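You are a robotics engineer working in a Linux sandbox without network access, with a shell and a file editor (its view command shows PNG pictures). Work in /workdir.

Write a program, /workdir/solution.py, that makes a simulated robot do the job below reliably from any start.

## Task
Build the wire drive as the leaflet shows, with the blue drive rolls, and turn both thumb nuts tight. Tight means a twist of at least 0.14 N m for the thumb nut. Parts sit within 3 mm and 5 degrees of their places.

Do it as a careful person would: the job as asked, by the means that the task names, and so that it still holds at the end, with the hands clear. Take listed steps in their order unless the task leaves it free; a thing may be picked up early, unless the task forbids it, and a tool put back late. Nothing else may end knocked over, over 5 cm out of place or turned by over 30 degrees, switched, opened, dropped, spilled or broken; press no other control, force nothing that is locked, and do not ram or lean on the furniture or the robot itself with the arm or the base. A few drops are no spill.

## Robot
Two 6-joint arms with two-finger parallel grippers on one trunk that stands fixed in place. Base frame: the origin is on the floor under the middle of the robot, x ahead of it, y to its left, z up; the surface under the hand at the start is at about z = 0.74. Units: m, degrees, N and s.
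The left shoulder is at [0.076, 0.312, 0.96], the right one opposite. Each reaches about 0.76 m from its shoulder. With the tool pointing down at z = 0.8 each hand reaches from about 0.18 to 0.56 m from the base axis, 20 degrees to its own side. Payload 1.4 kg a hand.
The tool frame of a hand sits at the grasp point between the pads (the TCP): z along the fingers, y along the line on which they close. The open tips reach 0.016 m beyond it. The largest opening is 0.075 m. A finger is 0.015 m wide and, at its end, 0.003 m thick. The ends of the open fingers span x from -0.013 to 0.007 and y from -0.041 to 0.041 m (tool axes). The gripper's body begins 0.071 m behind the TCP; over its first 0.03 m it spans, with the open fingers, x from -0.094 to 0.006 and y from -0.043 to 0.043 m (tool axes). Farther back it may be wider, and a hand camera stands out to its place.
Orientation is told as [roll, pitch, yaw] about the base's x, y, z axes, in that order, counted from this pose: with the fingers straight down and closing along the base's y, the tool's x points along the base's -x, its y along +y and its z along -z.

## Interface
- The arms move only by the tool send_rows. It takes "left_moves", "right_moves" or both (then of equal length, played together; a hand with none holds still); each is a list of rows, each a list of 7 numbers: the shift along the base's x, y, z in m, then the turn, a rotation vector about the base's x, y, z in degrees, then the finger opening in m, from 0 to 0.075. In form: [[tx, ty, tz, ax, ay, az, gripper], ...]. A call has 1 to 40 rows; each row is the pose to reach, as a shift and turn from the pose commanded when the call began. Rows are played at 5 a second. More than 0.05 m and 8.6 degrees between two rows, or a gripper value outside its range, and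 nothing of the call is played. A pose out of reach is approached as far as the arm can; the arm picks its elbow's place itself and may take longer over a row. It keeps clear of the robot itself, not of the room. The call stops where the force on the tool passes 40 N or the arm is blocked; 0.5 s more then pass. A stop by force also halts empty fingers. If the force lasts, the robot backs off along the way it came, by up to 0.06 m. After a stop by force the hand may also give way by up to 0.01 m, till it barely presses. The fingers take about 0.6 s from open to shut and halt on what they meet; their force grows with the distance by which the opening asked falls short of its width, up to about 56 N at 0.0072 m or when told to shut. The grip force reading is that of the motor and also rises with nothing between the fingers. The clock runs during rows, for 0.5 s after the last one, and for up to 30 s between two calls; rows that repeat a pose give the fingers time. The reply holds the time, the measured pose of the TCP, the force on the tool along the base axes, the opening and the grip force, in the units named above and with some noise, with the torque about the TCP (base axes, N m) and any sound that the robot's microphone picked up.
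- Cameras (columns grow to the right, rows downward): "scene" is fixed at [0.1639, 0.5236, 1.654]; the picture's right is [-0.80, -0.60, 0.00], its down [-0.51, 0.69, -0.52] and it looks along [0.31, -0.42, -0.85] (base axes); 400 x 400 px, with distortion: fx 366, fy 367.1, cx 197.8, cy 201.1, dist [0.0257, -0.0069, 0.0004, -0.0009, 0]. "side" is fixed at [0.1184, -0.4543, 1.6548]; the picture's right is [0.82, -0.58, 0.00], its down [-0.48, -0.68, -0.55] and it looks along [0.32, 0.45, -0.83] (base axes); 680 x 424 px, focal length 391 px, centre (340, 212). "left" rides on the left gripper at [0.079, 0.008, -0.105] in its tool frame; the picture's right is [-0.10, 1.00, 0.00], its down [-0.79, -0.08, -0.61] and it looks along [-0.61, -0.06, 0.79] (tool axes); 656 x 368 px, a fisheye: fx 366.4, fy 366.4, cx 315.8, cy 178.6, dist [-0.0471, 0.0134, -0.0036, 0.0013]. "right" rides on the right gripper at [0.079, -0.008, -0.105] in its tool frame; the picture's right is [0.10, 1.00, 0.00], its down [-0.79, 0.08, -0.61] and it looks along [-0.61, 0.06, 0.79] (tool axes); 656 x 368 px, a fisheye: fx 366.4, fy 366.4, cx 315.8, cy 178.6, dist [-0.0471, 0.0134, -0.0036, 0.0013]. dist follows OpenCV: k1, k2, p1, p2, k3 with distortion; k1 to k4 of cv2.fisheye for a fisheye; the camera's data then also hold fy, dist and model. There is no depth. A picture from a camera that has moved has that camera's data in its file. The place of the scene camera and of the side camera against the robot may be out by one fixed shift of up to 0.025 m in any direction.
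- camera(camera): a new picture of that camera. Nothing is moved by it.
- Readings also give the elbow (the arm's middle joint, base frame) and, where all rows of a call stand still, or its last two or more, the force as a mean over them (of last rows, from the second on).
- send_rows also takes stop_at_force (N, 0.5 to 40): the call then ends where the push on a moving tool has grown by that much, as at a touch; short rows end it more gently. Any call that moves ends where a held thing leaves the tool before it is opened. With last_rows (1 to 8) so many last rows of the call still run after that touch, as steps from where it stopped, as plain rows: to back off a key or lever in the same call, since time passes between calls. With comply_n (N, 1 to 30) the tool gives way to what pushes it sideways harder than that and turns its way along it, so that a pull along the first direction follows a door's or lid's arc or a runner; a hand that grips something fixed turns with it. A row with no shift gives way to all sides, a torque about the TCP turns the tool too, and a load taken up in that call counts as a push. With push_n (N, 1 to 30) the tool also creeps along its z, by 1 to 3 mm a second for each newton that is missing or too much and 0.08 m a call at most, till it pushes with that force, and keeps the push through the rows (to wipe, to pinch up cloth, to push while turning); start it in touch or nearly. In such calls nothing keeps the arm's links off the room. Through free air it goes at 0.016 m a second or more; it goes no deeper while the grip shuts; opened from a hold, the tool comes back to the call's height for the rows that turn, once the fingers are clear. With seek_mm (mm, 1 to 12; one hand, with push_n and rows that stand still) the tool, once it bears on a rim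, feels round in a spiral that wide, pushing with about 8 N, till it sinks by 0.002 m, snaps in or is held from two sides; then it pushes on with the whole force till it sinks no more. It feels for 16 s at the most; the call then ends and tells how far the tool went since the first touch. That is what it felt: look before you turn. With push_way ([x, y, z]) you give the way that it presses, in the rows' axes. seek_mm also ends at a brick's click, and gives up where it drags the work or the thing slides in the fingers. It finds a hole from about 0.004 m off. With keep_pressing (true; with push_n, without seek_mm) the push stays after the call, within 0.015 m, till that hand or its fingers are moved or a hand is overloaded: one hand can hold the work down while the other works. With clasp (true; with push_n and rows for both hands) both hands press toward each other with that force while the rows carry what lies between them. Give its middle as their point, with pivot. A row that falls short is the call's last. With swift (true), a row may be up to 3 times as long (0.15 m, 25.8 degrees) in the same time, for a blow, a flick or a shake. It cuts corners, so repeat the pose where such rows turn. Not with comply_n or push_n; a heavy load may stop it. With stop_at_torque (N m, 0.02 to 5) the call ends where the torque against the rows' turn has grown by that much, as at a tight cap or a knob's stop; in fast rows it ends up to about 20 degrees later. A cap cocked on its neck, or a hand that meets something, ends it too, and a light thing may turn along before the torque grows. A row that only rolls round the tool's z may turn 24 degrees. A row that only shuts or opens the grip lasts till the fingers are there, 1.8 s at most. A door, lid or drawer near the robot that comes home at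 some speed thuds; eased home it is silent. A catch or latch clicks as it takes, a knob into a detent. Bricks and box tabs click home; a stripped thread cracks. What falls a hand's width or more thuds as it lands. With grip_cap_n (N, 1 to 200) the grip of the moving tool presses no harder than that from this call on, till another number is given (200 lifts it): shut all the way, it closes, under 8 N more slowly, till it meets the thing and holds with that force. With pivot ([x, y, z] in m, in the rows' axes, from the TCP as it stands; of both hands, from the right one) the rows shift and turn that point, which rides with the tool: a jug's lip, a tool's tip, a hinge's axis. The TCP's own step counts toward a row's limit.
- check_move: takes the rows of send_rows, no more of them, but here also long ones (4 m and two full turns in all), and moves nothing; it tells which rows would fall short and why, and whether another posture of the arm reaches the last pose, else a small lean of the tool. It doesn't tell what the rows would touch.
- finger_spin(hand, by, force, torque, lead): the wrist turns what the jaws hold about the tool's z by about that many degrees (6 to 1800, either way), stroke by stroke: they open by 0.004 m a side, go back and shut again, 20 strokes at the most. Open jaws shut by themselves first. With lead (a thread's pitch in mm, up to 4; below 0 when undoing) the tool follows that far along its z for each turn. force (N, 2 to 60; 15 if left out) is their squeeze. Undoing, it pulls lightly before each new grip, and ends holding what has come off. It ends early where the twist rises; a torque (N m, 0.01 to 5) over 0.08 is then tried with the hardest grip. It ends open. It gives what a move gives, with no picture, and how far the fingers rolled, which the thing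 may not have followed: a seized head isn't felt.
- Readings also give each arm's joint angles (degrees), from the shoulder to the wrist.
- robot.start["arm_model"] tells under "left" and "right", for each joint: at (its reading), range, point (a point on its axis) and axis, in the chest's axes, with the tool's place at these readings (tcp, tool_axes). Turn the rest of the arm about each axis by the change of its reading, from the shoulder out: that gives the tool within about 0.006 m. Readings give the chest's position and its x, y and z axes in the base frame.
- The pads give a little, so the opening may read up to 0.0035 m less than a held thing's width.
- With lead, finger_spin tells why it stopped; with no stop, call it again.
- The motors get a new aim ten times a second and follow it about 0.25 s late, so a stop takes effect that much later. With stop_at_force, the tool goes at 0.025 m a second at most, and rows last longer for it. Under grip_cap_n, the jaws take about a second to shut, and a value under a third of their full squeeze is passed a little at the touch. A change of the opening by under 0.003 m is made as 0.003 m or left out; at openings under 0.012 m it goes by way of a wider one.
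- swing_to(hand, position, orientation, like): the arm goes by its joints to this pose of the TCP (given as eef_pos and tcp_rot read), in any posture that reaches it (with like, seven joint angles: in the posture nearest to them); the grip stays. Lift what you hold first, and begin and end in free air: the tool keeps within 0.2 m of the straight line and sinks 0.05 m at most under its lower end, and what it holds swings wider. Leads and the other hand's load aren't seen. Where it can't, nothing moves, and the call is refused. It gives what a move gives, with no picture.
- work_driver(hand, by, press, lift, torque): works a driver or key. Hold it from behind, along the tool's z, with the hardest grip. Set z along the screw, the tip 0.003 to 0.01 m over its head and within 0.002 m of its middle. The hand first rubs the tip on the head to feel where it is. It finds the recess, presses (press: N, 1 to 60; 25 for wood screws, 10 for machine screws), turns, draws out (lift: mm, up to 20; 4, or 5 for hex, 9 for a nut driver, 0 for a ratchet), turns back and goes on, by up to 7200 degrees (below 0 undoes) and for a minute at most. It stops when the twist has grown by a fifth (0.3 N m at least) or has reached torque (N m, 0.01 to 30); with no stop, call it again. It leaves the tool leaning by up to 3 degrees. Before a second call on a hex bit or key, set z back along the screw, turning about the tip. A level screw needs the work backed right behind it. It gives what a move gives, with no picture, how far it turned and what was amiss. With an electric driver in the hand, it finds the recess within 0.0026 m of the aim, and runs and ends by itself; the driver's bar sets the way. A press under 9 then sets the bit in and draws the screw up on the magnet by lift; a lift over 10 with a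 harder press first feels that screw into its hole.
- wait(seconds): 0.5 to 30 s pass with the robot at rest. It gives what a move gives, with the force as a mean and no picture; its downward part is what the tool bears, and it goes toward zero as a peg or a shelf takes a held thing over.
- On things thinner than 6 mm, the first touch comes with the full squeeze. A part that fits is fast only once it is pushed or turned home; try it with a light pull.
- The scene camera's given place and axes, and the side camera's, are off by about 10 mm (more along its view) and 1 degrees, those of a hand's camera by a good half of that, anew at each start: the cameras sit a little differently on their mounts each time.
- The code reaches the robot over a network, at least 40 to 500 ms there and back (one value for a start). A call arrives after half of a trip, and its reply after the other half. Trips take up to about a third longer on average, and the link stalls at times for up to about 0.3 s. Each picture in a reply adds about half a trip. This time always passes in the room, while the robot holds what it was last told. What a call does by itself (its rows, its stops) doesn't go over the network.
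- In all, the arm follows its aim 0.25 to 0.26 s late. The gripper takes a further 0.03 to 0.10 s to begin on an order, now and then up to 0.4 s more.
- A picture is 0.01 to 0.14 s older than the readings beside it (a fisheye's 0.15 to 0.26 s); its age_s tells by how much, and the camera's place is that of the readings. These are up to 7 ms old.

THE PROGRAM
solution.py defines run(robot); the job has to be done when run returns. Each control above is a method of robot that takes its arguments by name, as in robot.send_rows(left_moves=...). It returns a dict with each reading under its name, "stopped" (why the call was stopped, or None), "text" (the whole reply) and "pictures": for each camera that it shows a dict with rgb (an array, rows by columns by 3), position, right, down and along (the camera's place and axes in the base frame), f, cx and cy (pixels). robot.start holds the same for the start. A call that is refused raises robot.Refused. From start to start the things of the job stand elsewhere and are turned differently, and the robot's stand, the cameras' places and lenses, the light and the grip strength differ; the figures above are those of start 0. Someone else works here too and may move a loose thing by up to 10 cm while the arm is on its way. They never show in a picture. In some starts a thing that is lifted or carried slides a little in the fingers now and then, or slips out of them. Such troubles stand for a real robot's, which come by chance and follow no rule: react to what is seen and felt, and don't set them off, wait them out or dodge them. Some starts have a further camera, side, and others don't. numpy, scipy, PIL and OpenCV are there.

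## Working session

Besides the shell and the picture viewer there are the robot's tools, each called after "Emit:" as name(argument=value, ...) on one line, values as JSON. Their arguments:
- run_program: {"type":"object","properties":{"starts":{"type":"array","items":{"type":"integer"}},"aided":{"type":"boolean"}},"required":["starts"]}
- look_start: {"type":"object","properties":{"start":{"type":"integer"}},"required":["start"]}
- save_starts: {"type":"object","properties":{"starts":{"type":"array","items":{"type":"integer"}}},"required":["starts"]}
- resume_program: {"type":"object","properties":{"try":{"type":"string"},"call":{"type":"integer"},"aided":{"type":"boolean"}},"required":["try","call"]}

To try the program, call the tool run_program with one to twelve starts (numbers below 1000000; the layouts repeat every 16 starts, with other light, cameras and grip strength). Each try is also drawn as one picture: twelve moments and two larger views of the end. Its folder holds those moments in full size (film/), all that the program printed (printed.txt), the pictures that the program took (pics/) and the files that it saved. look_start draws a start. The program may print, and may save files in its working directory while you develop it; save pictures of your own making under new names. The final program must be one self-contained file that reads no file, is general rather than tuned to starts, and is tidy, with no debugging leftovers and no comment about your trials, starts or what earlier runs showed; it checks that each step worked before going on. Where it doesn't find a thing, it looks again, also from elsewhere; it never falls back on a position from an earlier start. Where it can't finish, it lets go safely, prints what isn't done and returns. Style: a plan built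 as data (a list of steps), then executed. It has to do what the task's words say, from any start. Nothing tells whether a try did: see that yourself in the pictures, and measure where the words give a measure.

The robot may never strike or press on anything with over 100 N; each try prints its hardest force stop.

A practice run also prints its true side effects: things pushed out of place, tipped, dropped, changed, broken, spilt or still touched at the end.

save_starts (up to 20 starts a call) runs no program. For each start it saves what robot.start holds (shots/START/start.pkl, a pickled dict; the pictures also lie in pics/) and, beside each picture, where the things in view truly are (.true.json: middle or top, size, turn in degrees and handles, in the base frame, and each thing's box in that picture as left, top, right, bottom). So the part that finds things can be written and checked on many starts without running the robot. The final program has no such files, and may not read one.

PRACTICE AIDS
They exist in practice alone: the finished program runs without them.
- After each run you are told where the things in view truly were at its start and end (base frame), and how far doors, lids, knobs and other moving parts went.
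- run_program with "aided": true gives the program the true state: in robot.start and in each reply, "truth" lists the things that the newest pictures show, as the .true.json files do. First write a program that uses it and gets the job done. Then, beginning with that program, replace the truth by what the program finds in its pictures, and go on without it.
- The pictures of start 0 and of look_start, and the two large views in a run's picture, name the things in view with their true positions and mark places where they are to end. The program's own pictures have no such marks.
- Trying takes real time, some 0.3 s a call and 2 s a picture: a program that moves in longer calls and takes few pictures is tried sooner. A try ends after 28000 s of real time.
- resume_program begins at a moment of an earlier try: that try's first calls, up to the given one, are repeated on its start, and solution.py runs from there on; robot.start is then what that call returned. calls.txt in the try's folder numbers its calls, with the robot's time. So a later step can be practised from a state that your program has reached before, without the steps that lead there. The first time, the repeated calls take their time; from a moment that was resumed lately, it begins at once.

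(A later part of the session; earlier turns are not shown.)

```bash
cd /workdir; cat src/d_view.py src/g_find.py
```

```text
# ---------------------------------------------------------------- pictures and fitting shapes to them

class View:
    """One picture with its lens; frame is the camera's pose in the base frame."""

    def __init__(self, picture):
        self.rgb = np.asarray(picture["rgb"])[:, :, :3]
        self.size = np.array(self.rgb.shape[1::-1])
        self.focal = np.array([picture["f"], picture.get("fy") or picture["f"]], float)
        self.middle = np.array([picture["cx"], picture["cy"]], float) - 0.5
        self.fisheye = picture.get("model") == "fisheye"
        given = picture.get("dist")
        self.dist = np.zeros(5) if given is None else np.asarray(given, float)
        u, _, v = np.linalg.svd(np.array([picture[k] for k in ("right", "down", "along")], float).T)
        self.given = pose(np.asarray(picture["position"], float) * 1000, u @ v)
        self.frame = self.given
        self.covers = []
        self.tints = self._tensor = self._maps = None

    def pixels(self, points):
        """Pixels of points given in the camera's own frame."""
        d = self.dist
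        if self.fisheye:
            r = np.hypot(points[..., 0], points[..., 1]) + 1e-9
            t = np.arctan2(r, points[..., 2])
            s = t * t
            flat = points[..., :2] * (t * (1 + s * (d[0] + s * (d[1] + s * (d[2] + s * d[3])))) / r)[..., None]
        else:
            flat = points[..., :2] / np.maximum(points[..., 2:], 1e-6)
            s = np.minimum((flat ** 2).sum(-1, keepdims=True), 2.0)
            flat = flat * (1 + s * (d[0] + s * (d[1] + s * d[4])))
        return flat * self.focal + self.middle

    def project(self, points):
        return self.pixels(apply(inv(self.frame), points))

    def rays(self, pixels):
        """Directions in the base frame."""
        d = self.dist
        flat = (np.asarray(pixels, float) - self.middle) / self.focal
        bent = norm(flat, axis=-1, keepdims=True) + 1e-9
        t = bent
        for _ in range(6):
            s = t * t
            t = bent / (1 + s * (d[0] + s * (d[1] + s * (d[2] + s * d[3] if self.fisheye else d[4]))))
        t = t if self.fisheye else np.arctan(t)
        return np.concatenate([flat / bent * np.sin(t), np.cos(t)], -1) @ self.frame[:3, :3].T

    def on_level(self, pixels, z):
        way = self.rays(pixels)
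        return self.frame[:3, 3] + way * (z - self.frame[2, 3]) / np.minimum(way[..., 2:], -1e-3)

    def inside(self, pixels, margin=2):
        return np.all((pixels >= margin) & (pixels <= self.size - 1 - margin), axis=-1)

    @property
    def tensor(self):
        """Squared colour gradients (xx, xy, yy) at twice the picture's size, in units of a faint edge."""
        if self._tensor is None:
            colour = self.rgb.astype(np.float32) * np.float32(110 / np.clip(np.median(self.rgb[..., 1]), 50, 160))
            colour = cv2.transform(colour, np.float32([[0.4, 0.4, 0.2], [0.6, -0.6, 0], [0.3, 0.3, -0.6]]))
            colour = cv2.GaussianBlur(cv2.resize(colour, None, fx=2, fy=2, interpolation=cv2.INTER_CUBIC), (0, 0), 1.0)
            gx, gy = (cv2.Scharr(colour, cv2.CV_32F, *order, scale=1 / 16) for order in ((1, 0), (0, 1)))
            add = np.ones((1, 3), np.float32)
            tensor = cv2.merge([cv2.transform(a * b, add) for a, b in ((gx, gx), (gx, gy), (gy, gy))])
            grain = math.sqrt(np.percentile(tensor[::7, ::7, 0] + tensor[::7, ::7, 2], 35))
            self._tensor = tensor / np.float32((2.0 + 1.5 * grain) ** 2)
        return self._tensor

    def strength(self, pixels, normals):
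        """Gradient across the normals, and how purely it runs that way; pixels is (n, m, 2)."""
        t = cv2.remap(self.tensor, (pixels * 2 + 0.5).astype(np.float32), None, cv2.INTER_LINEAR)
        x, y = normals[:, :1], normals[:, 1:]
        across = np.maximum(t[..., 0] * x * x + 2 * t[..., 1] * x * y + t[..., 2] * y * y, 0)
        return np.sqrt(across), across / (t[..., 0] + t[..., 2] + 1e-6)

    def candidates(self, pixels, normals, reach):
        """Offsets along the normals of the edges within reach, and their weights."""
        offsets = np.arange(-reach - 0.5, reach + 0.6, 0.5)
        s, pure = self.strength(pixels[:, None] + offsets[None, :, None] * normals[:, None], normals)
        a, b, c = s[:, :-2], s[:, 1:-1], s[:, 2:]
        peak = (b > a) & (b >= c)
        fine = 0.25 * (c - a) / np.maximum(2 * b - a - c, 1e-6)
        return offsets[1:-1] + np.where(peak, fine, 0), peak * pure[:, 1:-1] ** 5 * b * b / (1 + b * b)

    @property
    def maps(self):
        """Thinned and blurred edges for each of eight directions, at half size."""
        if self._maps is None:
            t = cv2.resize(self.tensor, tuple(map(int, self.size)), interpolation=cv2.INTER_AREA)
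            total = t[..., 0] + t[..., 2] + 1e-6
            self._maps = []
            for a in np.arange(8) * math.pi / 8:
                x, y = math.cos(a), math.sin(a)
                across = t[..., 0] * x * x + 2 * t[..., 1] * x * y + t[..., 2] * y * y
                pure = (across / total) ** 2
                edge = cv2.dilate(pure ** 2 * pure * across / (3 + across), np.ones((2, 2), np.uint8), anchor=(0, 0))[::2, ::2]
                self._maps.append(cv2.GaussianBlur(edge, (0, 0), 0.9) - 0.7 * cv2.GaussianBlur(edge, (0, 0), 4))
            self._maps = np.array(self._maps)
        return self._maps


def outline(view, shape, place, others=()):
    """The shape's visible edge points: in its own frame, their pixels, the normals there, and pixels per mm."""
    to_camera = inv(view.frame) @ place
    eye = inv(to_camera)[:3, 3]
    points, tangents = shape.edges(eye)
    seen = apply(to_camera, points)
    keep = (seen[:, 2] > 5) & view.inside(view.pixels(seen), 3)
    points, tangents = points[keep], tangents[keep]
    keep = ~shape.hides(eye, points)
    for group, grow in ((others, 0.4), (view.covers, 1.2)):
        for other, where in group:
            if keep.any():
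                change = inv(where) @ place
                keep[keep] = ~other.hides(apply(change, eye), apply(change, points[keep]), grow)
    points, tangents = points[keep], tangents[keep]
    seen = apply(to_camera, points)
    pixels = view.pixels(seen)
    way = view.pixels(seen + 0.1 * tangents @ to_camera[:3, :3].T) - pixels
    length = norm(way, axis=1) + 1e-9
    return points, pixels, np.c_[-way[:, 1], way[:, 0]] / length[:, None], length * 10


def evidence(view, shape, place, others, sigma):
    """Normal equations for a small move of the shape in its own frame; its matched and its whole edge length."""
    points, pixels, normals, scale = outline(view, shape, place, others)
    if len(points) < 4:
        return np.zeros((6, 6)), np.zeros(6), 0.0, 0.0
    offsets, weights = view.candidates(pixels, normals, math.ceil(2.5 * sigma))
    weights = weights * np.exp(-offsets ** 2 / (2 * sigma ** 2))
    total = weights.sum(1)
    miss = (weights * offsets).sum(1) / (total + 1e-9)
    length = np.minimum(scale * shape.step, 5.0)
    trust = total / (total + 0.15) * length / (12 * sigma ** 2)
    to_camera = inv(view.frame) @ place
    seen = apply(to_camera, points)
    slope = np.stack([((view.pixels(seen + 0.01 * to_camera[:3, k]) - pixels) * normals).sum(1) for k in range(3)], 1) * 100
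    rows = np.hstack([slope, cross(points, slope)])
    return (rows.T * trust) @ rows, rows.T @ (trust * miss), (weights.max(1) * length).sum(), length.sum()


class Fit:
    def __init__(self, place, score, length, information):
        self.place, self.score, self.length, self.information = place, score, length, information


def belief(shifts, turns):
    """Information for standard deviations along (mm) and about (degrees) a shape's own axes."""
    return np.diag(np.r_[np.broadcast_to(shifts, 3), np.radians(np.broadcast_to(turns, 3))] ** -2.0)


def fit(views, shape, start, prior, others=(), expected=None, sigmas=(3, 2, 1.4, 1, 0.8, 0.8)):
    """Moves the shape from start until its edges lie on those of the pictures."""
    place, expected = start, start if expected is None else expected
    for sigma in sigmas:
        for _ in range(2):
            left, right, matched, length = map(sum, zip(*(evidence(v, shape, place, others, sigma) for v in views)))
            step = np.linalg.solve(left + prior, right - prior @ untwist(inv(expected) @ place))
            place = place @ twist(step)
            if step @ left @ step < 0.05:
                break
    return Fit(place, matched / max(length, 1e-6), length, left)


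def best_slides(view, shape, place, others, reach, count=3):
    """The slides of the shape's picture, within reach pixels, at which its edges match best."""
    _, pixels, normals, scale = outline(view, shape, place, others)
    if len(pixels) < 8:
        return []
    pick = slice(None, None, max(1, len(pixels) // 300))
    pixels, normals, scale = pixels[pick], normals[pick], np.minimum(scale[pick] * shape.step, 5.0)
    r = int(reach / 2) + 1
    maps = np.pad(view.maps, ((0, 0), (r, r + 1), (r, r + 1)))
    way = np.round(np.arctan2(normals[:, 1], normals[:, 0]) * 8 / math.pi).astype(int) % 8
    total = np.zeros((2 * r + 1, 2 * r + 1), np.float32)
    for k, (u, v), weight in zip(way, np.round((pixels - 0.5) / 2).astype(int), scale / scale.sum()):
        total += maps[k, v:v + 2 * r + 1, u:u + 2 * r + 1] * np.float32(weight)
    rows, columns = np.nonzero(total >= cv2.dilate(total, np.ones((5, 5), np.uint8)))
    order = np.argsort(-total[rows, columns])[:count]
    middle = pixels.mean(0)
    return [(total[rows[i], columns[i]], middle, middle + 2.0 * np.array([columns[i] - r, rows[i] - r])) for i in order]


def swung(view, place, old, new):
    """The place turned about the camera so that what showed at pixel old shows at pixel new."""
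    about = pose(view.frame[:3, 3])
    return about @ pose(axes=rot(cross(view.rays(old), view.rays(new)))) @ inv(about) @ place


def search(view, shape, guesses, reach, prior, others=(), count=3, sigmas=(4, 3, 2, 1.4, 1, 0.8)):
    """The best fit of the shape within reach pixels of any of the guesses."""
    starts = [(score, swung(view, guess, old, new)) for guess in guesses
              for score, old, new in best_slides(view, shape, guess, others, reach, 2)]
    fits = [fit([view], shape, start, prior, others, sigmas=sigmas)
            for _, start in sorted(starts, key=lambda s: -s[0])[:count]]
    return max(fits, key=lambda f: f.score, default=Fit(guesses[0], 0.0, 0.0, np.zeros((6, 6))))


def nearer(view, place, share):
    eye = view.frame[:3, 3]
    return pose(eye + share * (place[:3, 3] - eye), place)


# ---------------------------------------------------------------- finding things on the green mat

SURE, LIKELY = 0.45, 0.32


def tints(view):
    """Per pixel, against the mat: the logarithms of red / green, of blue / green and of the brightness."""
    if view.tints is None:
        logs = np.log(cv2.GaussianBlur(view.rgb.astype(np.float32), (0, 0), 0.7) + 4)
        raw = np.dstack([logs[..., 0] - logs[..., 1], logs[..., 2] - logs[..., 1], logs[..., 1]])
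        sample = raw[::3, ::3].reshape(-1, 3)
        green = -(sample[:, 0] + sample[:, 1]) / 2
        sample = sample[(green > 0.13) & (green < 0.33) & (sample[:, 0] < -0.02) & (sample[:, 1] < -0.08) & (sample[:, 2] > 3.6)]
        view.tints = raw - np.float32(np.median(sample, axis=0) if len(sample) > 200 else (-0.2, -0.25, 4.6))
    return view.tints


def plate_guesses(views, count=3):
    """Likely places of the plate, best first: a grey rectangle with mat all round. It may lie the other way round."""
    cell = 4.0
    xs, ys = np.arange(60, 900, cell), np.arange(-760, 760, cell)
    grid = np.dstack([*np.meshgrid(xs, ys), np.full((len(ys), len(xs)), TABLE_HEIGHT - TABLE)])
    grey, mat, seen = np.zeros((3,) + grid.shape[:2], np.float32)
    for view in views:
        u, v, light = cv2.split(tints(view))
        pixels = view.project(grid).astype(np.float32)
        free = view.inside(pixels) & (apply(inv(view.frame), grid)[..., 2] > 50)
        for shape, place in view.covers:
            free[free] = ~shape.hides(apply(inv(place), view.frame[:3, 3]), apply(inv(place), grid[free]), 1.0)
        free &= cv2.remap(light, pixels, None, cv2.INTER_LINEAR) > -0.6
        for total, mask in ((grey, (np.hypot(u - 0.3, v - 0.13) < 0.16) & (light < 0.85)), (mat, np.hypot(u, v) < 0.12)):
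            total += free * cv2.remap(mask.astype(np.float32), pixels, None, cv2.INTER_LINEAR)
        seen += free
    grey, mat = (2 * grey - seen) / (seen + 0.2), (mat - 0.7 * grey) / (seen + 0.2)
    x, y = np.meshgrid(*[np.arange(-40, 41) * cell] * 2)
    yaws, scores = np.arange(-180, 0, 5), []
    for a in np.radians(yaws):
        out = np.maximum(np.abs(x * math.cos(a) + y * math.sin(a)) - 88, np.abs(y * math.cos(a) - x * math.sin(a)) - 60)
        inner, rim = np.float32(out < 0), np.float32((out > 0) & (out < 30))
        scores.append(cv2.filter2D(grey, -1, inner / inner.sum()) + cv2.filter2D(mat, -1, rim / rim.sum()))
    best, guesses = np.max(scores, axis=0), []
    for _ in range(count):
        row, column = np.unravel_index(best.argmax(), best.shape)
        guesses.append(pose(grid[row, column], turn("z", yaws[np.argmax([s[row, column] for s in scores])])))
        best[norm(grid - grid[row, column], axis=2) < 100] = -9
    return guesses


def colours(view, solids):
    """The colour of every second pixel; HIDDEN where the hand or one of the solids shows."""
    u, v, light = cv2.split(np.ascontiguousarray(tints(view)[::2, ::2]))
    grey, gold = np.hypot(u - 0.28, v - 0.1) < 0.2, (v < -0.4) & (u > 0.1)
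    tests = {MAT: (np.hypot(u, v) < 0.12) & (light > -1.1), BLUE: (v > 0.36) & (u < 0.2), GREEN: (u < -0.25) & (v < -0.1),
             RED: (u > 0.85), YELLOW: gold & (light > 0.1), BRASS: gold, STEEL: grey & (light > -0.55), BLACK: grey | (light < -1.1)}
    labels = np.select(list(tests.values()), list(tests), OTHER).astype(np.uint8)
    pixels = np.dstack(np.meshgrid(*(np.arange(1, n, 4) for n in view.size)))
    hidden = np.zeros(pixels.shape[:2], bool)
    for shape, place in list(view.covers) + list(solids):
        hidden |= silhouette(view, shape, place, pixels, 2.0)
    labels[cv2.resize(hidden.astype(np.uint8), labels.shape[::-1], interpolation=cv2.INTER_NEAREST) > 0] = HIDDEN
    return labels


def silhouette(view, shape, place, pixels, grow=0.0):
    back = inv(place)
    eye = apply(back, view.frame[:3, 3])
    return shape.hides(eye, eye + 2000 * view.rays(pixels.reshape(-1, 2)) @ back[:3, :3].T, grow).reshape(pixels.shape[:-1])


class Survey:
    """What several pictures show of the table round the plate, leaving out the solids that are known."""

    CELL = 4.0

    def __init__(self, views, plate, solids):
        self.views, self.plate, self.solids = views, plate, solids
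        self.labels = [colours(view, solids) for view in views]
        self.cells = np.dstack(np.meshgrid(np.arange(-580, 581, self.CELL), np.arange(-320, 421, self.CELL)))

    def shares(self, height):
        """Per colour and cell at this height, the weight of the pictures that show that colour there."""
        points = apply(self.plate, np.dstack([self.cells, np.full(self.cells.shape[:2], TABLE + height)]))
        total = np.zeros((HIDDEN,) + points.shape[:2], np.float32)
        for view, labels in zip(self.views, self.labels):
            seen = apply(inv(view.frame), points)
            found = cv2.remap(labels, (view.pixels(seen) / 2).astype(np.float32), None, cv2.INTER_NEAREST, borderValue=HIDDEN)
            weight = np.where(seen[..., 2] > 0, (300 / norm(seen, axis=2)) ** 3, 0)
            total += (found == np.arange(HIDDEN)[:, None, None]) * weight.astype(np.float32)
        return total

    def leaflet(self):
        """Its foot is a straight edge of its own length at which the mat ends."""
        shares = self.shares(0)
        mat = (np.minimum(4 * shares[MAT], shares.sum(0)) * 2 - shares.sum(0)) / (shares.sum(0) + 0.03)
        x, y = np.meshgrid(*[np.arange(-64, 65) * self.CELL] * 2)
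        yaws, scores = np.arange(-30, 31, 2), []
        for a in np.radians(yaws):
            side, back = np.abs(x * math.cos(a) + y * math.sin(a)) - 210, y * math.cos(a) - x * math.sin(a)
            paper = np.float32((side < 0) & (back > 0) & (back < 40))
            rim = np.float32((side < 30) & (back > -24) & (back < 40)) - paper
            scores.append(cv2.filter2D(mat, -1, rim / rim.sum() - paper / paper.sum()) * (self.cells[..., 1] > 70))
        k, row, column = np.unravel_index(np.argmax(scores), np.shape(scores))
        guess = self.plate @ shift(*self.cells[row, column], TABLE) @ turn("z", yaws[k])
        return upright(fit(self.views, LEAFLET, guess, belief((15, 8, 1), (0.2, 0.2, 2)), self.solids, sigmas=(5, 3, 2)).place)

    def bare(self):
        """Points near the plate that have mat, or loose things on it, all round them."""
        shares = self.shares(0)
        mat = np.uint8(shares[MAT] > 0.5 * shares.sum(0))
        mat = cv2.erode(cv2.morphologyEx(mat, cv2.MORPH_CLOSE, np.ones((21, 21), np.uint8)), np.ones((17, 17), np.uint8))
        cells = self.cells[::10, ::10][mat[::10, ::10] > 0]
        return apply(self.plate, [(*cell, TABLE) for cell in cells if norm(cell) < 330] or np.zeros((0, 3)))

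    def spots(self, shares, colours):
        """Places on the table where a patch of these colours stands out, the plainest first."""
        share = shares[list(colours)].sum(0) / (shares.sum(0) + 0.03)
        around = cv2.GaussianBlur(shares[MAT] / (shares.sum(0) + 0.03), (0, 0), 10)
        peak = cv2.GaussianBlur(share, (0, 0), 1.8) - cv2.GaussianBlur(share, (0, 0), 8)
        tops = (peak >= cv2.dilate(peak, np.ones((11, 11), np.uint8))) & (peak > 0.1) & (around > 0.2)
        return [apply(self.plate, (*cell, TABLE)) for cell in self.cells[tops][np.argsort(-peak[tops])]]

    def shown(self, k, points):
        """The share of the points that picture k shows."""
        seen = apply(inv(self.views[k].frame), points)
        pixels = self.views[k].pixels(seen)
        free = self.views[k].inside(pixels) & (seen[:, 2] > 0)
        free[free] = self.labels[k][tuple((pixels[free, ::-1] / 2).astype(int).T)] != HIDDEN
        return free.mean()

    def best_views(self, point, count):
        def worth(k):
            eye = self.views[k].frame[:3, 3]
            around = point + 25 * np.array(list(itertools.product((-1, 0, 1), (-1, 0, 1), (0, 1))))
            return self.shown(k, around) ** 3 * max(eye[2] - point[2], 1) ** 0.5 / norm(eye - point) ** 2.5

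        order = sorted(range(len(self.views)), key=worth, reverse=True)[:count]
        return [k for k in order if worth(k) > 0.2 * worth(order[0])]

    def match(self, kind, point, poses):
        """Those of the poses, slid about near the point, whose silhouettes cover the most of the kind's colours."""
        slides = np.dstack(np.meshgrid(*[np.arange(-32, 33, 2.0)] * 2))
        middle = point + (0, 0, kind.shape.centre[2])
        places = [pose(point - apply(p, kind.shape.centre) * (1, 1, 0)) @ p for p in poses]
        totals, areas = np.zeros((len(poses),) + slides.shape[:2]), np.zeros(len(poses))
        for k in self.best_views(point, 3):
            view, worth = self.views[k], kind.worth[self.labels[k]]
            centre = view.project(middle)
            scale = view.focal[0] / norm(view.frame[:3, 3] - middle)
            r = int(kind.shape.radius * scale * 0.62) + 3
            moves = (view.project(middle + np.dstack([slides, 0 * slides[..., 0]])) - centre) / 2
            reach = int(np.abs(moves).max()) + 2
            patch = cv2.getRectSubPix(np.pad(worth, 1), (2 * (r + reach) + 1,) * 2, tuple(centre / 2 + 1))
            pixels = centre + 2.0 * np.dstack(np.meshgrid(*[np.arange(-r, r + 1)] * 2))
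            for n, place in enumerate(places):
                inner = silhouette(view, kind.shape, place, pixels).astype(np.float32)
                rim = cv2.dilate(inner, np.ones((5, 5), np.uint8)) - inner
                answer = cv2.matchTemplate(patch, inner, cv2.TM_CCORR) - 0.5 * cv2.matchTemplate(np.maximum(patch, 0), rim, cv2.TM_CCORR)
                totals[n] += cv2.remap(answer, (moves + reach).astype(np.float32), None, cv2.INTER_LINEAR)
                areas[n] += inner.sum()
        tops = totals.reshape(len(poses), -1)
        return [(tops[n].max() / max(areas[n], 1), tops[n].max(), shift(*slides.reshape(-1, 2)[tops[n].argmax()]) @ places[n])
                for n in np.argsort(-tops.max(1))]

    def identify(self, kind, point, poses):
        """The thing of this kind that best explains what shows at the point, with its score; or None."""
        matches, things = self.match(kind, point, poses), []
        for fill, cover, place in matches[:4]:
            if fill > 0.2 and cover > 0.8 * matches[0][1]:
                fits = [search(self.views[k], kind.shape, [place], 5, belief((4, 4, 2), (0.5, 0.5, 8)), self.solids, 1, (2.5, 1.6, 1))
                        for k in self.best_views(apply(place, kind.shape.centre * (1, 1, 0)), 3)]
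                fits = sorted(fits, key=lambda f: -f.score * min(1, f.length / 100))[:2]
                if fits:
                    things.append(Thing(kind, fits[0].place, np.mean([f.score for f in fits]) + 0.3 * (fill - 0.65)))
        return max(things, key=lambda thing: thing.score, default=None)

    def things(self, wanted):
        """The most likely places of things of the wanted kinds."""
        shares, found = self.shares(8), []
        for kind in (k for k in KINDS if k in wanted):
            poses = [turn("z", a) for a in ((0,) if kind.round else range(0, kind.period, 15))]
            for point in self.spots(shares, (YELLOW, BRASS) if kind.colours[0] in (YELLOW, BRASS) else kind.colours[:1])[:10]:
                sure = [t for t in found if t.score > SURE]
                if sum(t.kind is kind for t in sure) < wanted.count(kind) and not any(t.covers(point) for t in sure):
                    found += filter(None, [self.identify(kind, point, poses)])
        chosen = []
        for thing in sorted(found, key=lambda t: -t.score):
            room = sum(t.kind is thing.kind for t in chosen) < wanted.count(thing.kind)
            if room and not any(t.covers(thing.middle) or thing.covers(t.middle) for t in chosen):
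                chosen.append(thing)
        return chosen
```

```bash
cd /workdir; cat src/h_bench.py src/i_grips.py src/j_scout.py src/k_plan.py
```

```text
# ---------------------------------------------------------------- what is known of the bench

class Bench:
    """The plate, the loose things and the fitted ones, and the arms' errors as they show against the plate."""

    def __init__(self, arms):
        self.arms = arms
        self.plate = self.leaflet = None
        self.sights, self.loose, self.fitted, self.bare = [], [], {}, []

    def assembly(self, plate=None, without=None):
        plate = self.plate if plate is None else plate
        return [(PLATE, plate)] + [(t.kind.shape, plate @ t.place) for t in self.fitted.values() if t is not without]

    def fixtures(self):
        return [(PLATFORM, np.eye(4))] + ([] if self.leaflet is None else [(LEAFLET, self.leaflet)])

    def solids(self, without=None):
        loose = [(t.kind.shape, t.place) for t in self.loose if t is not without and not t.lost]
        return self.assembly(without=without) + self.fixtures() + loose

    def add_sight(self, view, found):
        """Takes in one more view of the plate, and fits the plate's place and both arms' errors to all of them."""
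        weight = inv(inv(found.information + belief(50, 20)) * 2 + inv(belief(0.3, 0.1)))
        self.plate = self.plate if self.sights else upright(found.place)
        self.sights.append((view.arm, view.angles, inv(found.place) @ view.tool, weight))
        state = np.r_[self.plate[:3, 3], heading(self.plate), np.concatenate([arm.errors for arm in self.arms])]
        usual = np.r_[0, 0, TABLE_HEIGHT - TABLE, 0, np.tile(USUAL_ERRORS, len(self.arms))]
        prior = np.r_[0, 0, 1.5 ** -2, 0, np.tile(ERROR_SPREADS ** -2.0, len(self.arms))]
        size = len(USUAL_ERRORS)
        for round_ in range(3):
            left, right = np.diag(prior), -prior * (state - usual)
            for arm, angles, seen, weight in self.sights:
                own = np.r_[0:4, 4 + size * self.arms.index(arm) + np.arange(size)]

                def miss(x):
                    return untwist(seen @ inv(arm.true(angles, x[4:])) @ pose(x[:3], turn("z", x[3])))

                now = miss(state[own])
                slope = np.array([miss(state[own] + 0.01 * e) - now for e in np.eye(4 + size)]).T * 100
                trust = weight / (1 + now @ weight @ now / 40) if round_ else weight
                left[np.ix_(own, own)] += slope.T @ trust @ slope
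                right[own] -= slope.T @ trust @ now
            state = state + np.linalg.solve(left, right)
        self.plate = pose(state[:3], turn("z", state[3]))
        for arm, errors in zip(self.arms, state[4:].reshape(-1, size)):
            arm.set_errors(errors)

    def room(self, points, without=None, enough=20.0):
        """The least distance of the points from the table and from all that stands on it or hangs over it."""
        least = min(enough, points[:, 2].min() - (self.plate[2, 3] + TABLE) + 6)
        low, high = points.min(0), points.max(0)
        for shape, place in self.solids(without):
            centre = apply(place, shape.centre)
            if norm(centre - np.clip(centre, low, high)) < shape.radius + enough:
                near = points[norm(points - centre, axis=1) < shape.radius + enough]
                if len(near):
                    doubt = 12 * (shape is LEAFLET) + 5 * (shape is PLATFORM)
                    least = min(least, shape.distance(apply(inv(place), near)).min() - doubt)
        return least

    def route(self, arm, goal, cloud):
        """The corners of the lowest way up, across and down on which these points of the tool keep clear."""
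        routes = []
        for pull, level in itertools.product((0, 90, 180), TABLE_HEIGHT + np.array([62, 100, 116, 145, 185, 235])):
            first, last = (arm.drawn_in(shift(z=max(0, level - apply(end, cloud)[:, 2].min())) @ end) for end in (arm.aim, goal))
            across = arm.way(last, begin=first, step=20)
            middle = across[len(across) // 2]
            corners = [first] + [pose(unit((arm.chain.base - middle[:3, 3]) * (1, 1, 0)) * pull) @ middle] * (pull > 0) + [last]
            tools = [first] + arm.way(*corners[1:], begin=first, step=20)
            routes.append((min(self.room(apply(tool, cloud)) for tool in tools), corners))
            if routes[-1][0] > 14:
                break
        return max(routes, key=lambda route: route[0])[1]

    def travel(self, arm, goal, opening=None, load=None):
        """Sends the other arm home, then takes this one over all that is in the way to the goal."""
        for other in self.arms:
            if other is not arm and norm(other.aim[:3, 3] - other.home[:3, 3]) > 30:
                self.move(other, other.home)
        self.move(arm, goal, opening, load)

    def move(self, arm, goal, opening=None, load=None):
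        cloud = hand_cloud(round(max(arm.opening, opening or 0)))
        if load is not None:
            cloud = np.vstack([cloud, apply(load.held, load.thing.kind.shape.skin[::3])])
        corners = []
        for corner in self.route(arm, goal, cloud):
            if min(norm(corner[:3, 3] - end[:3, 3]) for end in (arm.aim, goal)) > 3:
                corners += [corner] * 3
        arm.go(*corners, goal, opening=opening, step=40.0 if load is None else 24.0)


# ---------------------------------------------------------------- choosing arm and grip

TILTS = (-24, -16, -8, 0, 8, 16, 24, 32, 40, 46, 52)
PICKING_GAP, PLACING_GAP = 14, 7


class Grip:
    """The tool's pose in a part's frame. Grips of one style differ only by a turn that the part doesn't show."""

    def __init__(self, kind, closing, tilt, floor):
        tool = pointing(closing, tilt)
        tips, pad = apply(tool, ((7, 0, TIP), (-3, 0, TIP))), apply(tool, (1, 0, 12))
        self.tool = shift(kind.hold[0] - pad[0], kind.hold[1] - pad[1], floor - tips[:, 2].min()) @ tool
        self.closing, self.tilt, self.floor, self.width = closing, tilt, floor, kind.widths[closing]
        self.style = (tilt, floor, 0 if kind.round else closing)
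        self.cost = ((tilt - 10) / 22) ** 2 + (floor - kind.floors[0]) / 6


@functools.lru_cache(maxsize=None)
def grips_of(kind):
    """The grips in which only the pads touch the part."""
    grips = [Grip(kind, *choice) for choice in itertools.product(kind.widths, TILTS, kind.floors)]
    return [grip for grip in grips if all(kind.shape.distance(apply(grip.tool, hand_cloud(round(grip.width + gap)))).min() > 0.9
                                          for gap in (5, PICKING_GAP))]


def strain(arm, tool):
    """How awkward this pose is for the arm: 0 is easy, from 1 on it is out of bounds."""
    q = arm.angles(tool)
    margin = np.r_[np.delete(q - arm.chain.range[:, 0], 2), arm.chain.range[:, 1] - q].min()
    wrist = apply(tool, arm.chain.wrist) - arm.chain.base
    return max(0.0, (48 - q[2]) / (48 - LEAST_BEND), (22 - margin) / 18, (260 - norm(wrist[:2])) / 100)


def effort(arm, tool):
    worst, q = strain(arm, tool), arm.angles(tool)
    return math.inf if worst >= 1 else 3 * worst ** 2 + (q[5] / 110) ** 2 + (max(0, 90 - q[2]) / 70) ** 2


def cost_of(bench, arm, tool, opening, without):
    """The effort of this pose, and more where the hand comes near to something, there or on its way up."""
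    cost = effort(arm, tool)
    if cost == math.inf:
        return cost
    cloud = hand_cloud(round(opening))
    tools = [shift(z=rise) @ tool for rise in (0, 12, 25)] + [arm.drawn_in(shift(z=rise) @ tool) for rise in (50, 90)]
    room = bench.room(np.vstack([apply(t, cloud) for t in tools]), without, 7.0)
    return math.inf if room < 0.8 else cost + (7 - room) ** 2 / 10


def holds(bench, thing, place, gap):
    """The arms and grips that can hold the thing at this place, as (cost, arm, grip), best first."""
    costs = [(cost_of(bench, arm, place @ grip.tool, grip.width + gap, thing) + grip.cost / 2, arm, grip)
             for arm in bench.arms for grip in grips_of(thing.kind)]
    return sorted((c for c in costs if c[0] < math.inf), key=lambda c: c[0])


class Way:
    """One carry: this arm takes the thing with this grip and brings it to the end, which is its seat if final."""

    def __init__(self, cost, arm, grip, thing, end, final=True):
        self.cost, self.arm, self.grip, self.thing, self.end, self.final = cost, arm, grip, thing, end, final


def direct_ways(thing, end, takes, puts):
    best = {(arm, grip.style): (cost, grip) for cost, arm, grip in reversed(puts)}
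    return [Way(cost + best[arm, grip.style][0], arm, grip, thing, end @ turn("z", best[arm, grip.style][1].closing - grip.closing))
            for cost, arm, grip in takes if (arm, grip.style) in best]


def free_places(bench, thing):
    """Places and turns in which the thing would stand on bare mat, well clear of all else."""
    kind = thing.kind
    around = 34 + kind.shape.radius
    ring = np.array([(r * math.cos(a), r * math.sin(a), 6) for r in np.linspace(0, around, 5) for a in np.arange(24) * math.pi / 12])
    return [pose(point, thing.place) @ turn("z", yaw) @ pose(-kind.shape.centre * (1, 1, 0))
            for point in bench.bare if bench.room(point + ring, thing) > 2 for yaw in range(0, 360, 45)]


def relay_ways(bench, thing, takes, puts):
    """Ways to set the thing down where one of the grips in puts can take it up again."""
    def varied(options):
        return list({(arm, grip.tilt, grip.closing // 90): (cost, arm, grip) for cost, arm, grip in reversed(options[:80])}.values())

    def best(options, place):
        return min(((cost + effort(arm, place @ grip.tool), cost, arm, grip) for cost, arm, grip in options), key=lambda o: o[0])

    takes, puts = (sorted(varied(options), key=lambda o: o[0])[:8] for options in (takes, puts))
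    legs = sorted(((best(takes, place), best(puts, place), place) for place in free_places(bench, thing)),
                  key=lambda leg: leg[0][0] + leg[1][0] + norm(leg[2][:2, 3] - thing.place[:2, 3]) / 500)
    return [Way(sum(cost + cost_of(bench, arm, place @ grip.tool, grip.width + PICKING_GAP, thing) for _, cost, arm, grip in (first, last)),
                first[2], first[3], thing, place, False) for first, last, place in legs[:20]]


def best_way(bench, things, seat, relay):
    """The easiest way to bring one of the things to the seat, by way of the mat where that is much easier."""
    ways, options = [], []
    for thing in things:
        takes, puts = holds(bench, thing, thing.place, PICKING_GAP), holds(bench, thing, seat, PLACING_GAP)
        ways += direct_ways(thing, seat, takes, puts)
        options += [(thing, takes, puts)] * bool(takes and puts)
    least = min((way.cost for way in ways), default=math.inf)
    for thing, takes, puts in options:
        if least == math.inf or relay and takes[0][0] + puts[0][0] + 2.5 < least:
            ways += [way for way in relay_ways(bench, thing, takes, puts) if way.cost + 2.5 < least]
    return min(ways, key=lambda way: way.cost, default=None)


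# ---------------------------------------------------------------- looking round

# The tool's distance from the arm's foot, its height over the table, its tilt and its turn.
LOOKOUTS = ((230, 175, -8, 0), (260, 200, 0, 80), (260, 200, 0, -80), (330, 250, 3, 0), (420, 225, 8, 0))


def bearing(arm, point):
    x, y = point[:2] - arm.chain.base[:2]
    return math.degrees(math.atan2(y, x))


def viewpoint(target, yaw, tilt, distance):
    """The tool's pose from which its camera sees the target beside the fingers, from this far."""
    tool = pointing(yaw, tilt)
    return pose(target - apply(tool, (79 - 0.45 * distance, 0, -105 + 0.89 * distance)), tool)


class Scout:
    """Finds the plate, the leaflet and the loose things with the hands' cameras."""

    def __init__(self, bench):
        self.bench, self.views = bench, []

    def look_from(self, arm, tool):
        self.bench.travel(arm, tool, opening=75)
        self.views.append(arm.look())
        return self.views[-1]

    def survey(self, solids):
        return Survey([view.arm.placed(view) for view in self.views], self.bench.plate, solids)

    def guesses(self, pictures):
        """Where the plate may be: by each fixed camera, then by a sweep of the hands."""
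        for name in ("scene", "side"):
            if name in pictures:
                yield from plate_guesses([View(pictures[name])])
        for arm, side in itertools.product(self.bench.arms, (70, 35, 0, -30)):
            self.look_from(arm, arm.polar(side * arm.outward, 280, TABLE_HEIGHT + 250, 10))
        yield from plate_guesses(self.views)

    def find_plate(self, pictures):
        """Returns the arm that saw it."""
        bench = self.bench
        for guess in self.guesses(pictures):
            bench.plate = guess
            arm = min(bench.arms, key=lambda a: norm(guess[:3, 3] - a.chain.base))
            tilt = np.clip(math.degrees(math.atan2(norm((guess[:3, 3] - arm.chain.base)[:2]) - 200, 290)) - 27, 0, 35)
            view = self.look_from(arm, arm.polar(np.clip(bearing(arm, guess[:3, 3]), -90, 90), 280, TABLE_HEIGHT + 250, tilt))
            starts = [nearer(view, guess, k) @ turn("z", a + b) for a in (0, 180) for b in (-8, 0, 8) for k in (0.9, 1, 1.1)]
            found = fit([view], PLATE, search(view, PLATE, starts, 70, belief(30, 6), count=6).place, belief(30, 6))
            LOG("first", found.score, found.place[:3, 3], heading(found.place), lean(found.place))
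            if found.score > 0.35 and found.length > 400:
                bench.add_sight(view, found)
                return arm
        raise Trouble("the plate was not found")

    def calibrate(self, arm):
        """Looks at the plate in five postures that differ as much as they can."""
        bench, centre = self.bench, self.bench.plate[:3, 3]
        tools = [viewpoint(centre, bearing(arm, centre) + yaw, tilt, distance)
                 for yaw in range(-75, 76, 15) for tilt in (0, 10, 20, 30, 38) for distance in (230, 260, 300)]
        options = [(tool, arm.angles(tool)) for tool in tools if strain(arm, tool) < 0.67 and tool[2, 3] > centre[2] + 85]
        chosen = sorted(options, key=lambda o: strain(arm, o[0]) + abs(o[1][5]) / 100 - o[0][2, 3] / 200)[:1]
        while 0 < len(chosen) < 5:
            chosen.append(max(options, key=lambda o: min(norm((o[1] - q) * (2, 2, 1, 1, 1, 0.5)) for _, q in chosen)))
        for tool, _ in chosen[:1] + sorted(chosen[1:], key=lambda o: o[1][5]):
            view = self.look_from(arm, tool)
            found = search(view, PLATE, [bench.plate], 60, belief(10, 3))
            LOG("calibrate", arm.side, found.score, untwist(inv(bench.plate) @ found.place) / DEGREES)
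            if found.score > 0.3:
                bench.add_sight(view, found)

    def covered(self, arm, tool, cells):
        """Which of the points the arm's camera shows well from this pose."""
        frame = tool @ arm.mount
        seen = apply(inv(frame), cells)
        good = arm.lens.inside(arm.lens.pixels(seen), 15) & (norm(seen, axis=1) < 500) & (seen[:, 2] > 0)
        for shape, place in [(hand_shape(75), tool)] + self.bench.assembly() + self.bench.fixtures():
            good[good] = ~shape.hides(apply(inv(place), frame[:3, 3]), apply(inv(place), cells[good]), 4)
        return good

    def table_points(self):
        """The table's points round the plate that an arm can reach."""
        cells = apply(self.bench.plate, [(x, y, TABLE + 10) for x in range(-500, 501, 20) for y in range(-260, 321, 20)])
        reach = np.min([norm((cells - arm.chain.base)[:, :2], axis=1) for arm in self.bench.arms], axis=0)
        return cells[(reach > 150) & (reach < 720)]

    def tour(self, arms, cells, enough):
        """Poses from which the arms add the most to what the pictures show of these points, in a handy order."""
        options = []
        for arm, side, (radius, height, tilt, yaw) in itertools.product(arms, range(-48, 109, 12), LOOKOUTS):
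            tool = arm.polar(side * arm.outward, radius, TABLE_HEIGHT + height, tilt, yaw)
            if strain(arm, tool) < 0.85 and self.bench.room(apply(tool, hand_cloud(75))) > 15:
                options.append((arm, tool, self.covered(arm, tool, cells)))
        worth = 0.25 ** sum((self.covered(view.arm, view.tool, cells) for view in self.views), np.zeros(len(cells)))
        chosen = []
        while options and len(chosen) < 12:
            arm, tool, good = options.pop(int(np.argmax([worth @ option[2] for option in options])))
            if worth @ good < enough * len(cells):
                break
            worth[good] *= 0.25
            chosen.append((arm, tool))
        return sorted(chosen, key=lambda c: (arms.index(c[0]), bearing(c[0], c[1][:3, 3]) * c[0].outward))

    def take_stock(self, pictures):
        """Finds the plate, learns the arms' errors against it, and finds all else that is on the table."""
        bench = self.bench
        first = self.find_plate(pictures)
        arms = sorted(bench.arms, key=lambda arm: arm is not first)
        for k, arm in enumerate(arms):
            self.calibrate(arm)
            bench.leaflet = self.survey(bench.assembly()).leaflet()
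            for _, tool in (stop for stop in self.tour(arms[k:], self.table_points(), 0.02) if stop[0] is arm):
                self.look_from(arm, tool)
        bench.leaflet = self.survey(bench.assembly()).leaflet()
        survey = self.survey(bench.solids())
        bench.bare = survey.bare()
        bench.loose = [Thing(kind, bench.plate) for kind in KINDS for _ in range(kind.count)]
        for thing in bench.loose:
            thing.lost = True
        self.enter_finds(survey)
        LOG("stock", self)
        self.views = []

    def enter_finds(self, survey):
        """Gives the lost things the places that the survey finds for them; they stay lost where it is doubtful."""
        lost = [thing for thing in self.bench.loose if thing.lost]
        for found in survey.things([thing.kind for thing in lost]):
            thing = min((t for t in lost if t.kind is found.kind), key=lambda t: norm(t.middle - found.middle))
            lost.remove(thing)
            if not found.kind.round and found.kind.period < 360 and abs(heading(inv(thing.place) @ found.place)) > 90:
                found.place = found.place @ turn("z", 180)
            LOG("found", found.kind.name, found.score, found.place[:3, 3], heading(found.place))
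            if found.score > LIKELY or thing.place is self.bench.plate:
                thing.place, thing.lost = found.place, found.score <= LIKELY

    def find_lost(self):
        """Looks for the lost things, first where they were last and then ever farther afield."""
        bench, cells = self.bench, self.table_points()
        for reach, enough in ((130, 0.12), (260, 0.05), (2000, 0.02), (2000, 0.004)):
            lost = [thing for thing in bench.loose if thing.lost]
            if not lost:
                break
            near = cells[np.min([norm((cells - thing.middle)[:, :2], axis=1) for thing in lost], axis=0) < reach]
            for arm, tool in self.tour(bench.arms, near, enough) if len(near) else ():
                self.look_from(arm, tool)
            if self.views:
                self.enter_finds(self.survey(bench.solids()))
        self.views = []
        bench.loose = [thing for thing in bench.loose if not (thing.lost and thing.kind is YELLOW_ROLL)]
        for thing in bench.loose:
            if thing.lost:
                raise Trouble("a %s was not found" % thing.kind.name)

    def confirm(self, view, target):
        """Makes sure that the target and its neighbours are still where they were seen."""
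        bench = self.bench
        survey = Survey([view], bench.plate, bench.assembly() + bench.fixtures())
        for thing in bench.loose:
            shown = survey.shown(0, apply(thing.place, thing.kind.shape.skin[::5]))
            if norm(thing.middle - target.middle) < 140 and shown > (0.4 if thing is target else 0.9):
                fill, _, place = survey.match(thing.kind, thing.middle - (0, 0, thing.kind.shape.centre[2]), [pose(axes=thing.place)])[0]
                LOG("confirm", thing.kind.name, shown, fill, (place - thing.place)[:2, 3])
                thing.lost = fill < 0.2 or norm((place - thing.place)[:2, 3]) > 17
        if any(thing.lost for thing in bench.loose):
            raise Trouble("something has been moved")


# ---------------------------------------------------------------- the plan, in the leaflet's order

class Step:
    """What to do with which part: its seat on the plate, and how high over the seat it first meets its pin or pocket.

    A part with a swing goes on turned by that many degrees and is then swung shut.
    """

    def __init__(self, action, label, kind, seat, entry, swing=0.0):
        self.action, self.label, self.kind, self.seat, self.entry, self.swing = action, label, kind, seat, entry, swing


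PLAN = [
    Step("fit", "small gear", SMALL_GEAR, shift(*SMALL_PIN, 0), 14.5),
    Step("fit", "left large gear", LARGE_GEAR, shift(*STUDS[0], 0), 28.1),
    Step("fit", "right large gear", LARGE_GEAR, shift(*STUDS[1], 0), 28.1),
    Step("fit", "left blue roll", BLUE_ROLL, shift(*STUDS[0], 8.3), 11.7),
    Step("fit", "right blue roll", BLUE_ROLL, shift(*STUDS[1], 8.3), 11.7),
    Step("start", "left thumb nut", NUT, shift(*STUDS[0], 20.3), 7.8),
    Step("tighten", "left thumb nut", NUT, shift(*STUDS[0], 20.3), 7.8),
    Step("start", "right thumb nut", NUT, shift(*STUDS[1], 20.3), 7.8),
    Step("tighten", "right thumb nut", NUT, shift(*STUDS[1], 20.3), 7.8),
    Step("fit", "middle guide", MIDDLE_GUIDE, shift(*MIDDLE_POCKET, -6.5), 6.5),
    Step("fit", "inlet guide", INLET_GUIDE, shift(*INLET_POCKET, -6.5), 6.5),
    Step("fit", "left pressure arm", LEFT_ARM, shift(*ARM_PINS[0], 0), 28.9, -5.0),
    Step("fit", "right pressure arm", RIGHT_ARM, shift(*ARM_PINS[1], 0), 28.9, 5.0),
    Step("fit", "left tensioner", TENSIONER, shift(*SIDE_PINS[0], 0), 21.0),
    Step("fit", "right tensioner", TENSIONER, shift(*SIDE_PINS[1], 0), 21.0),
]
```

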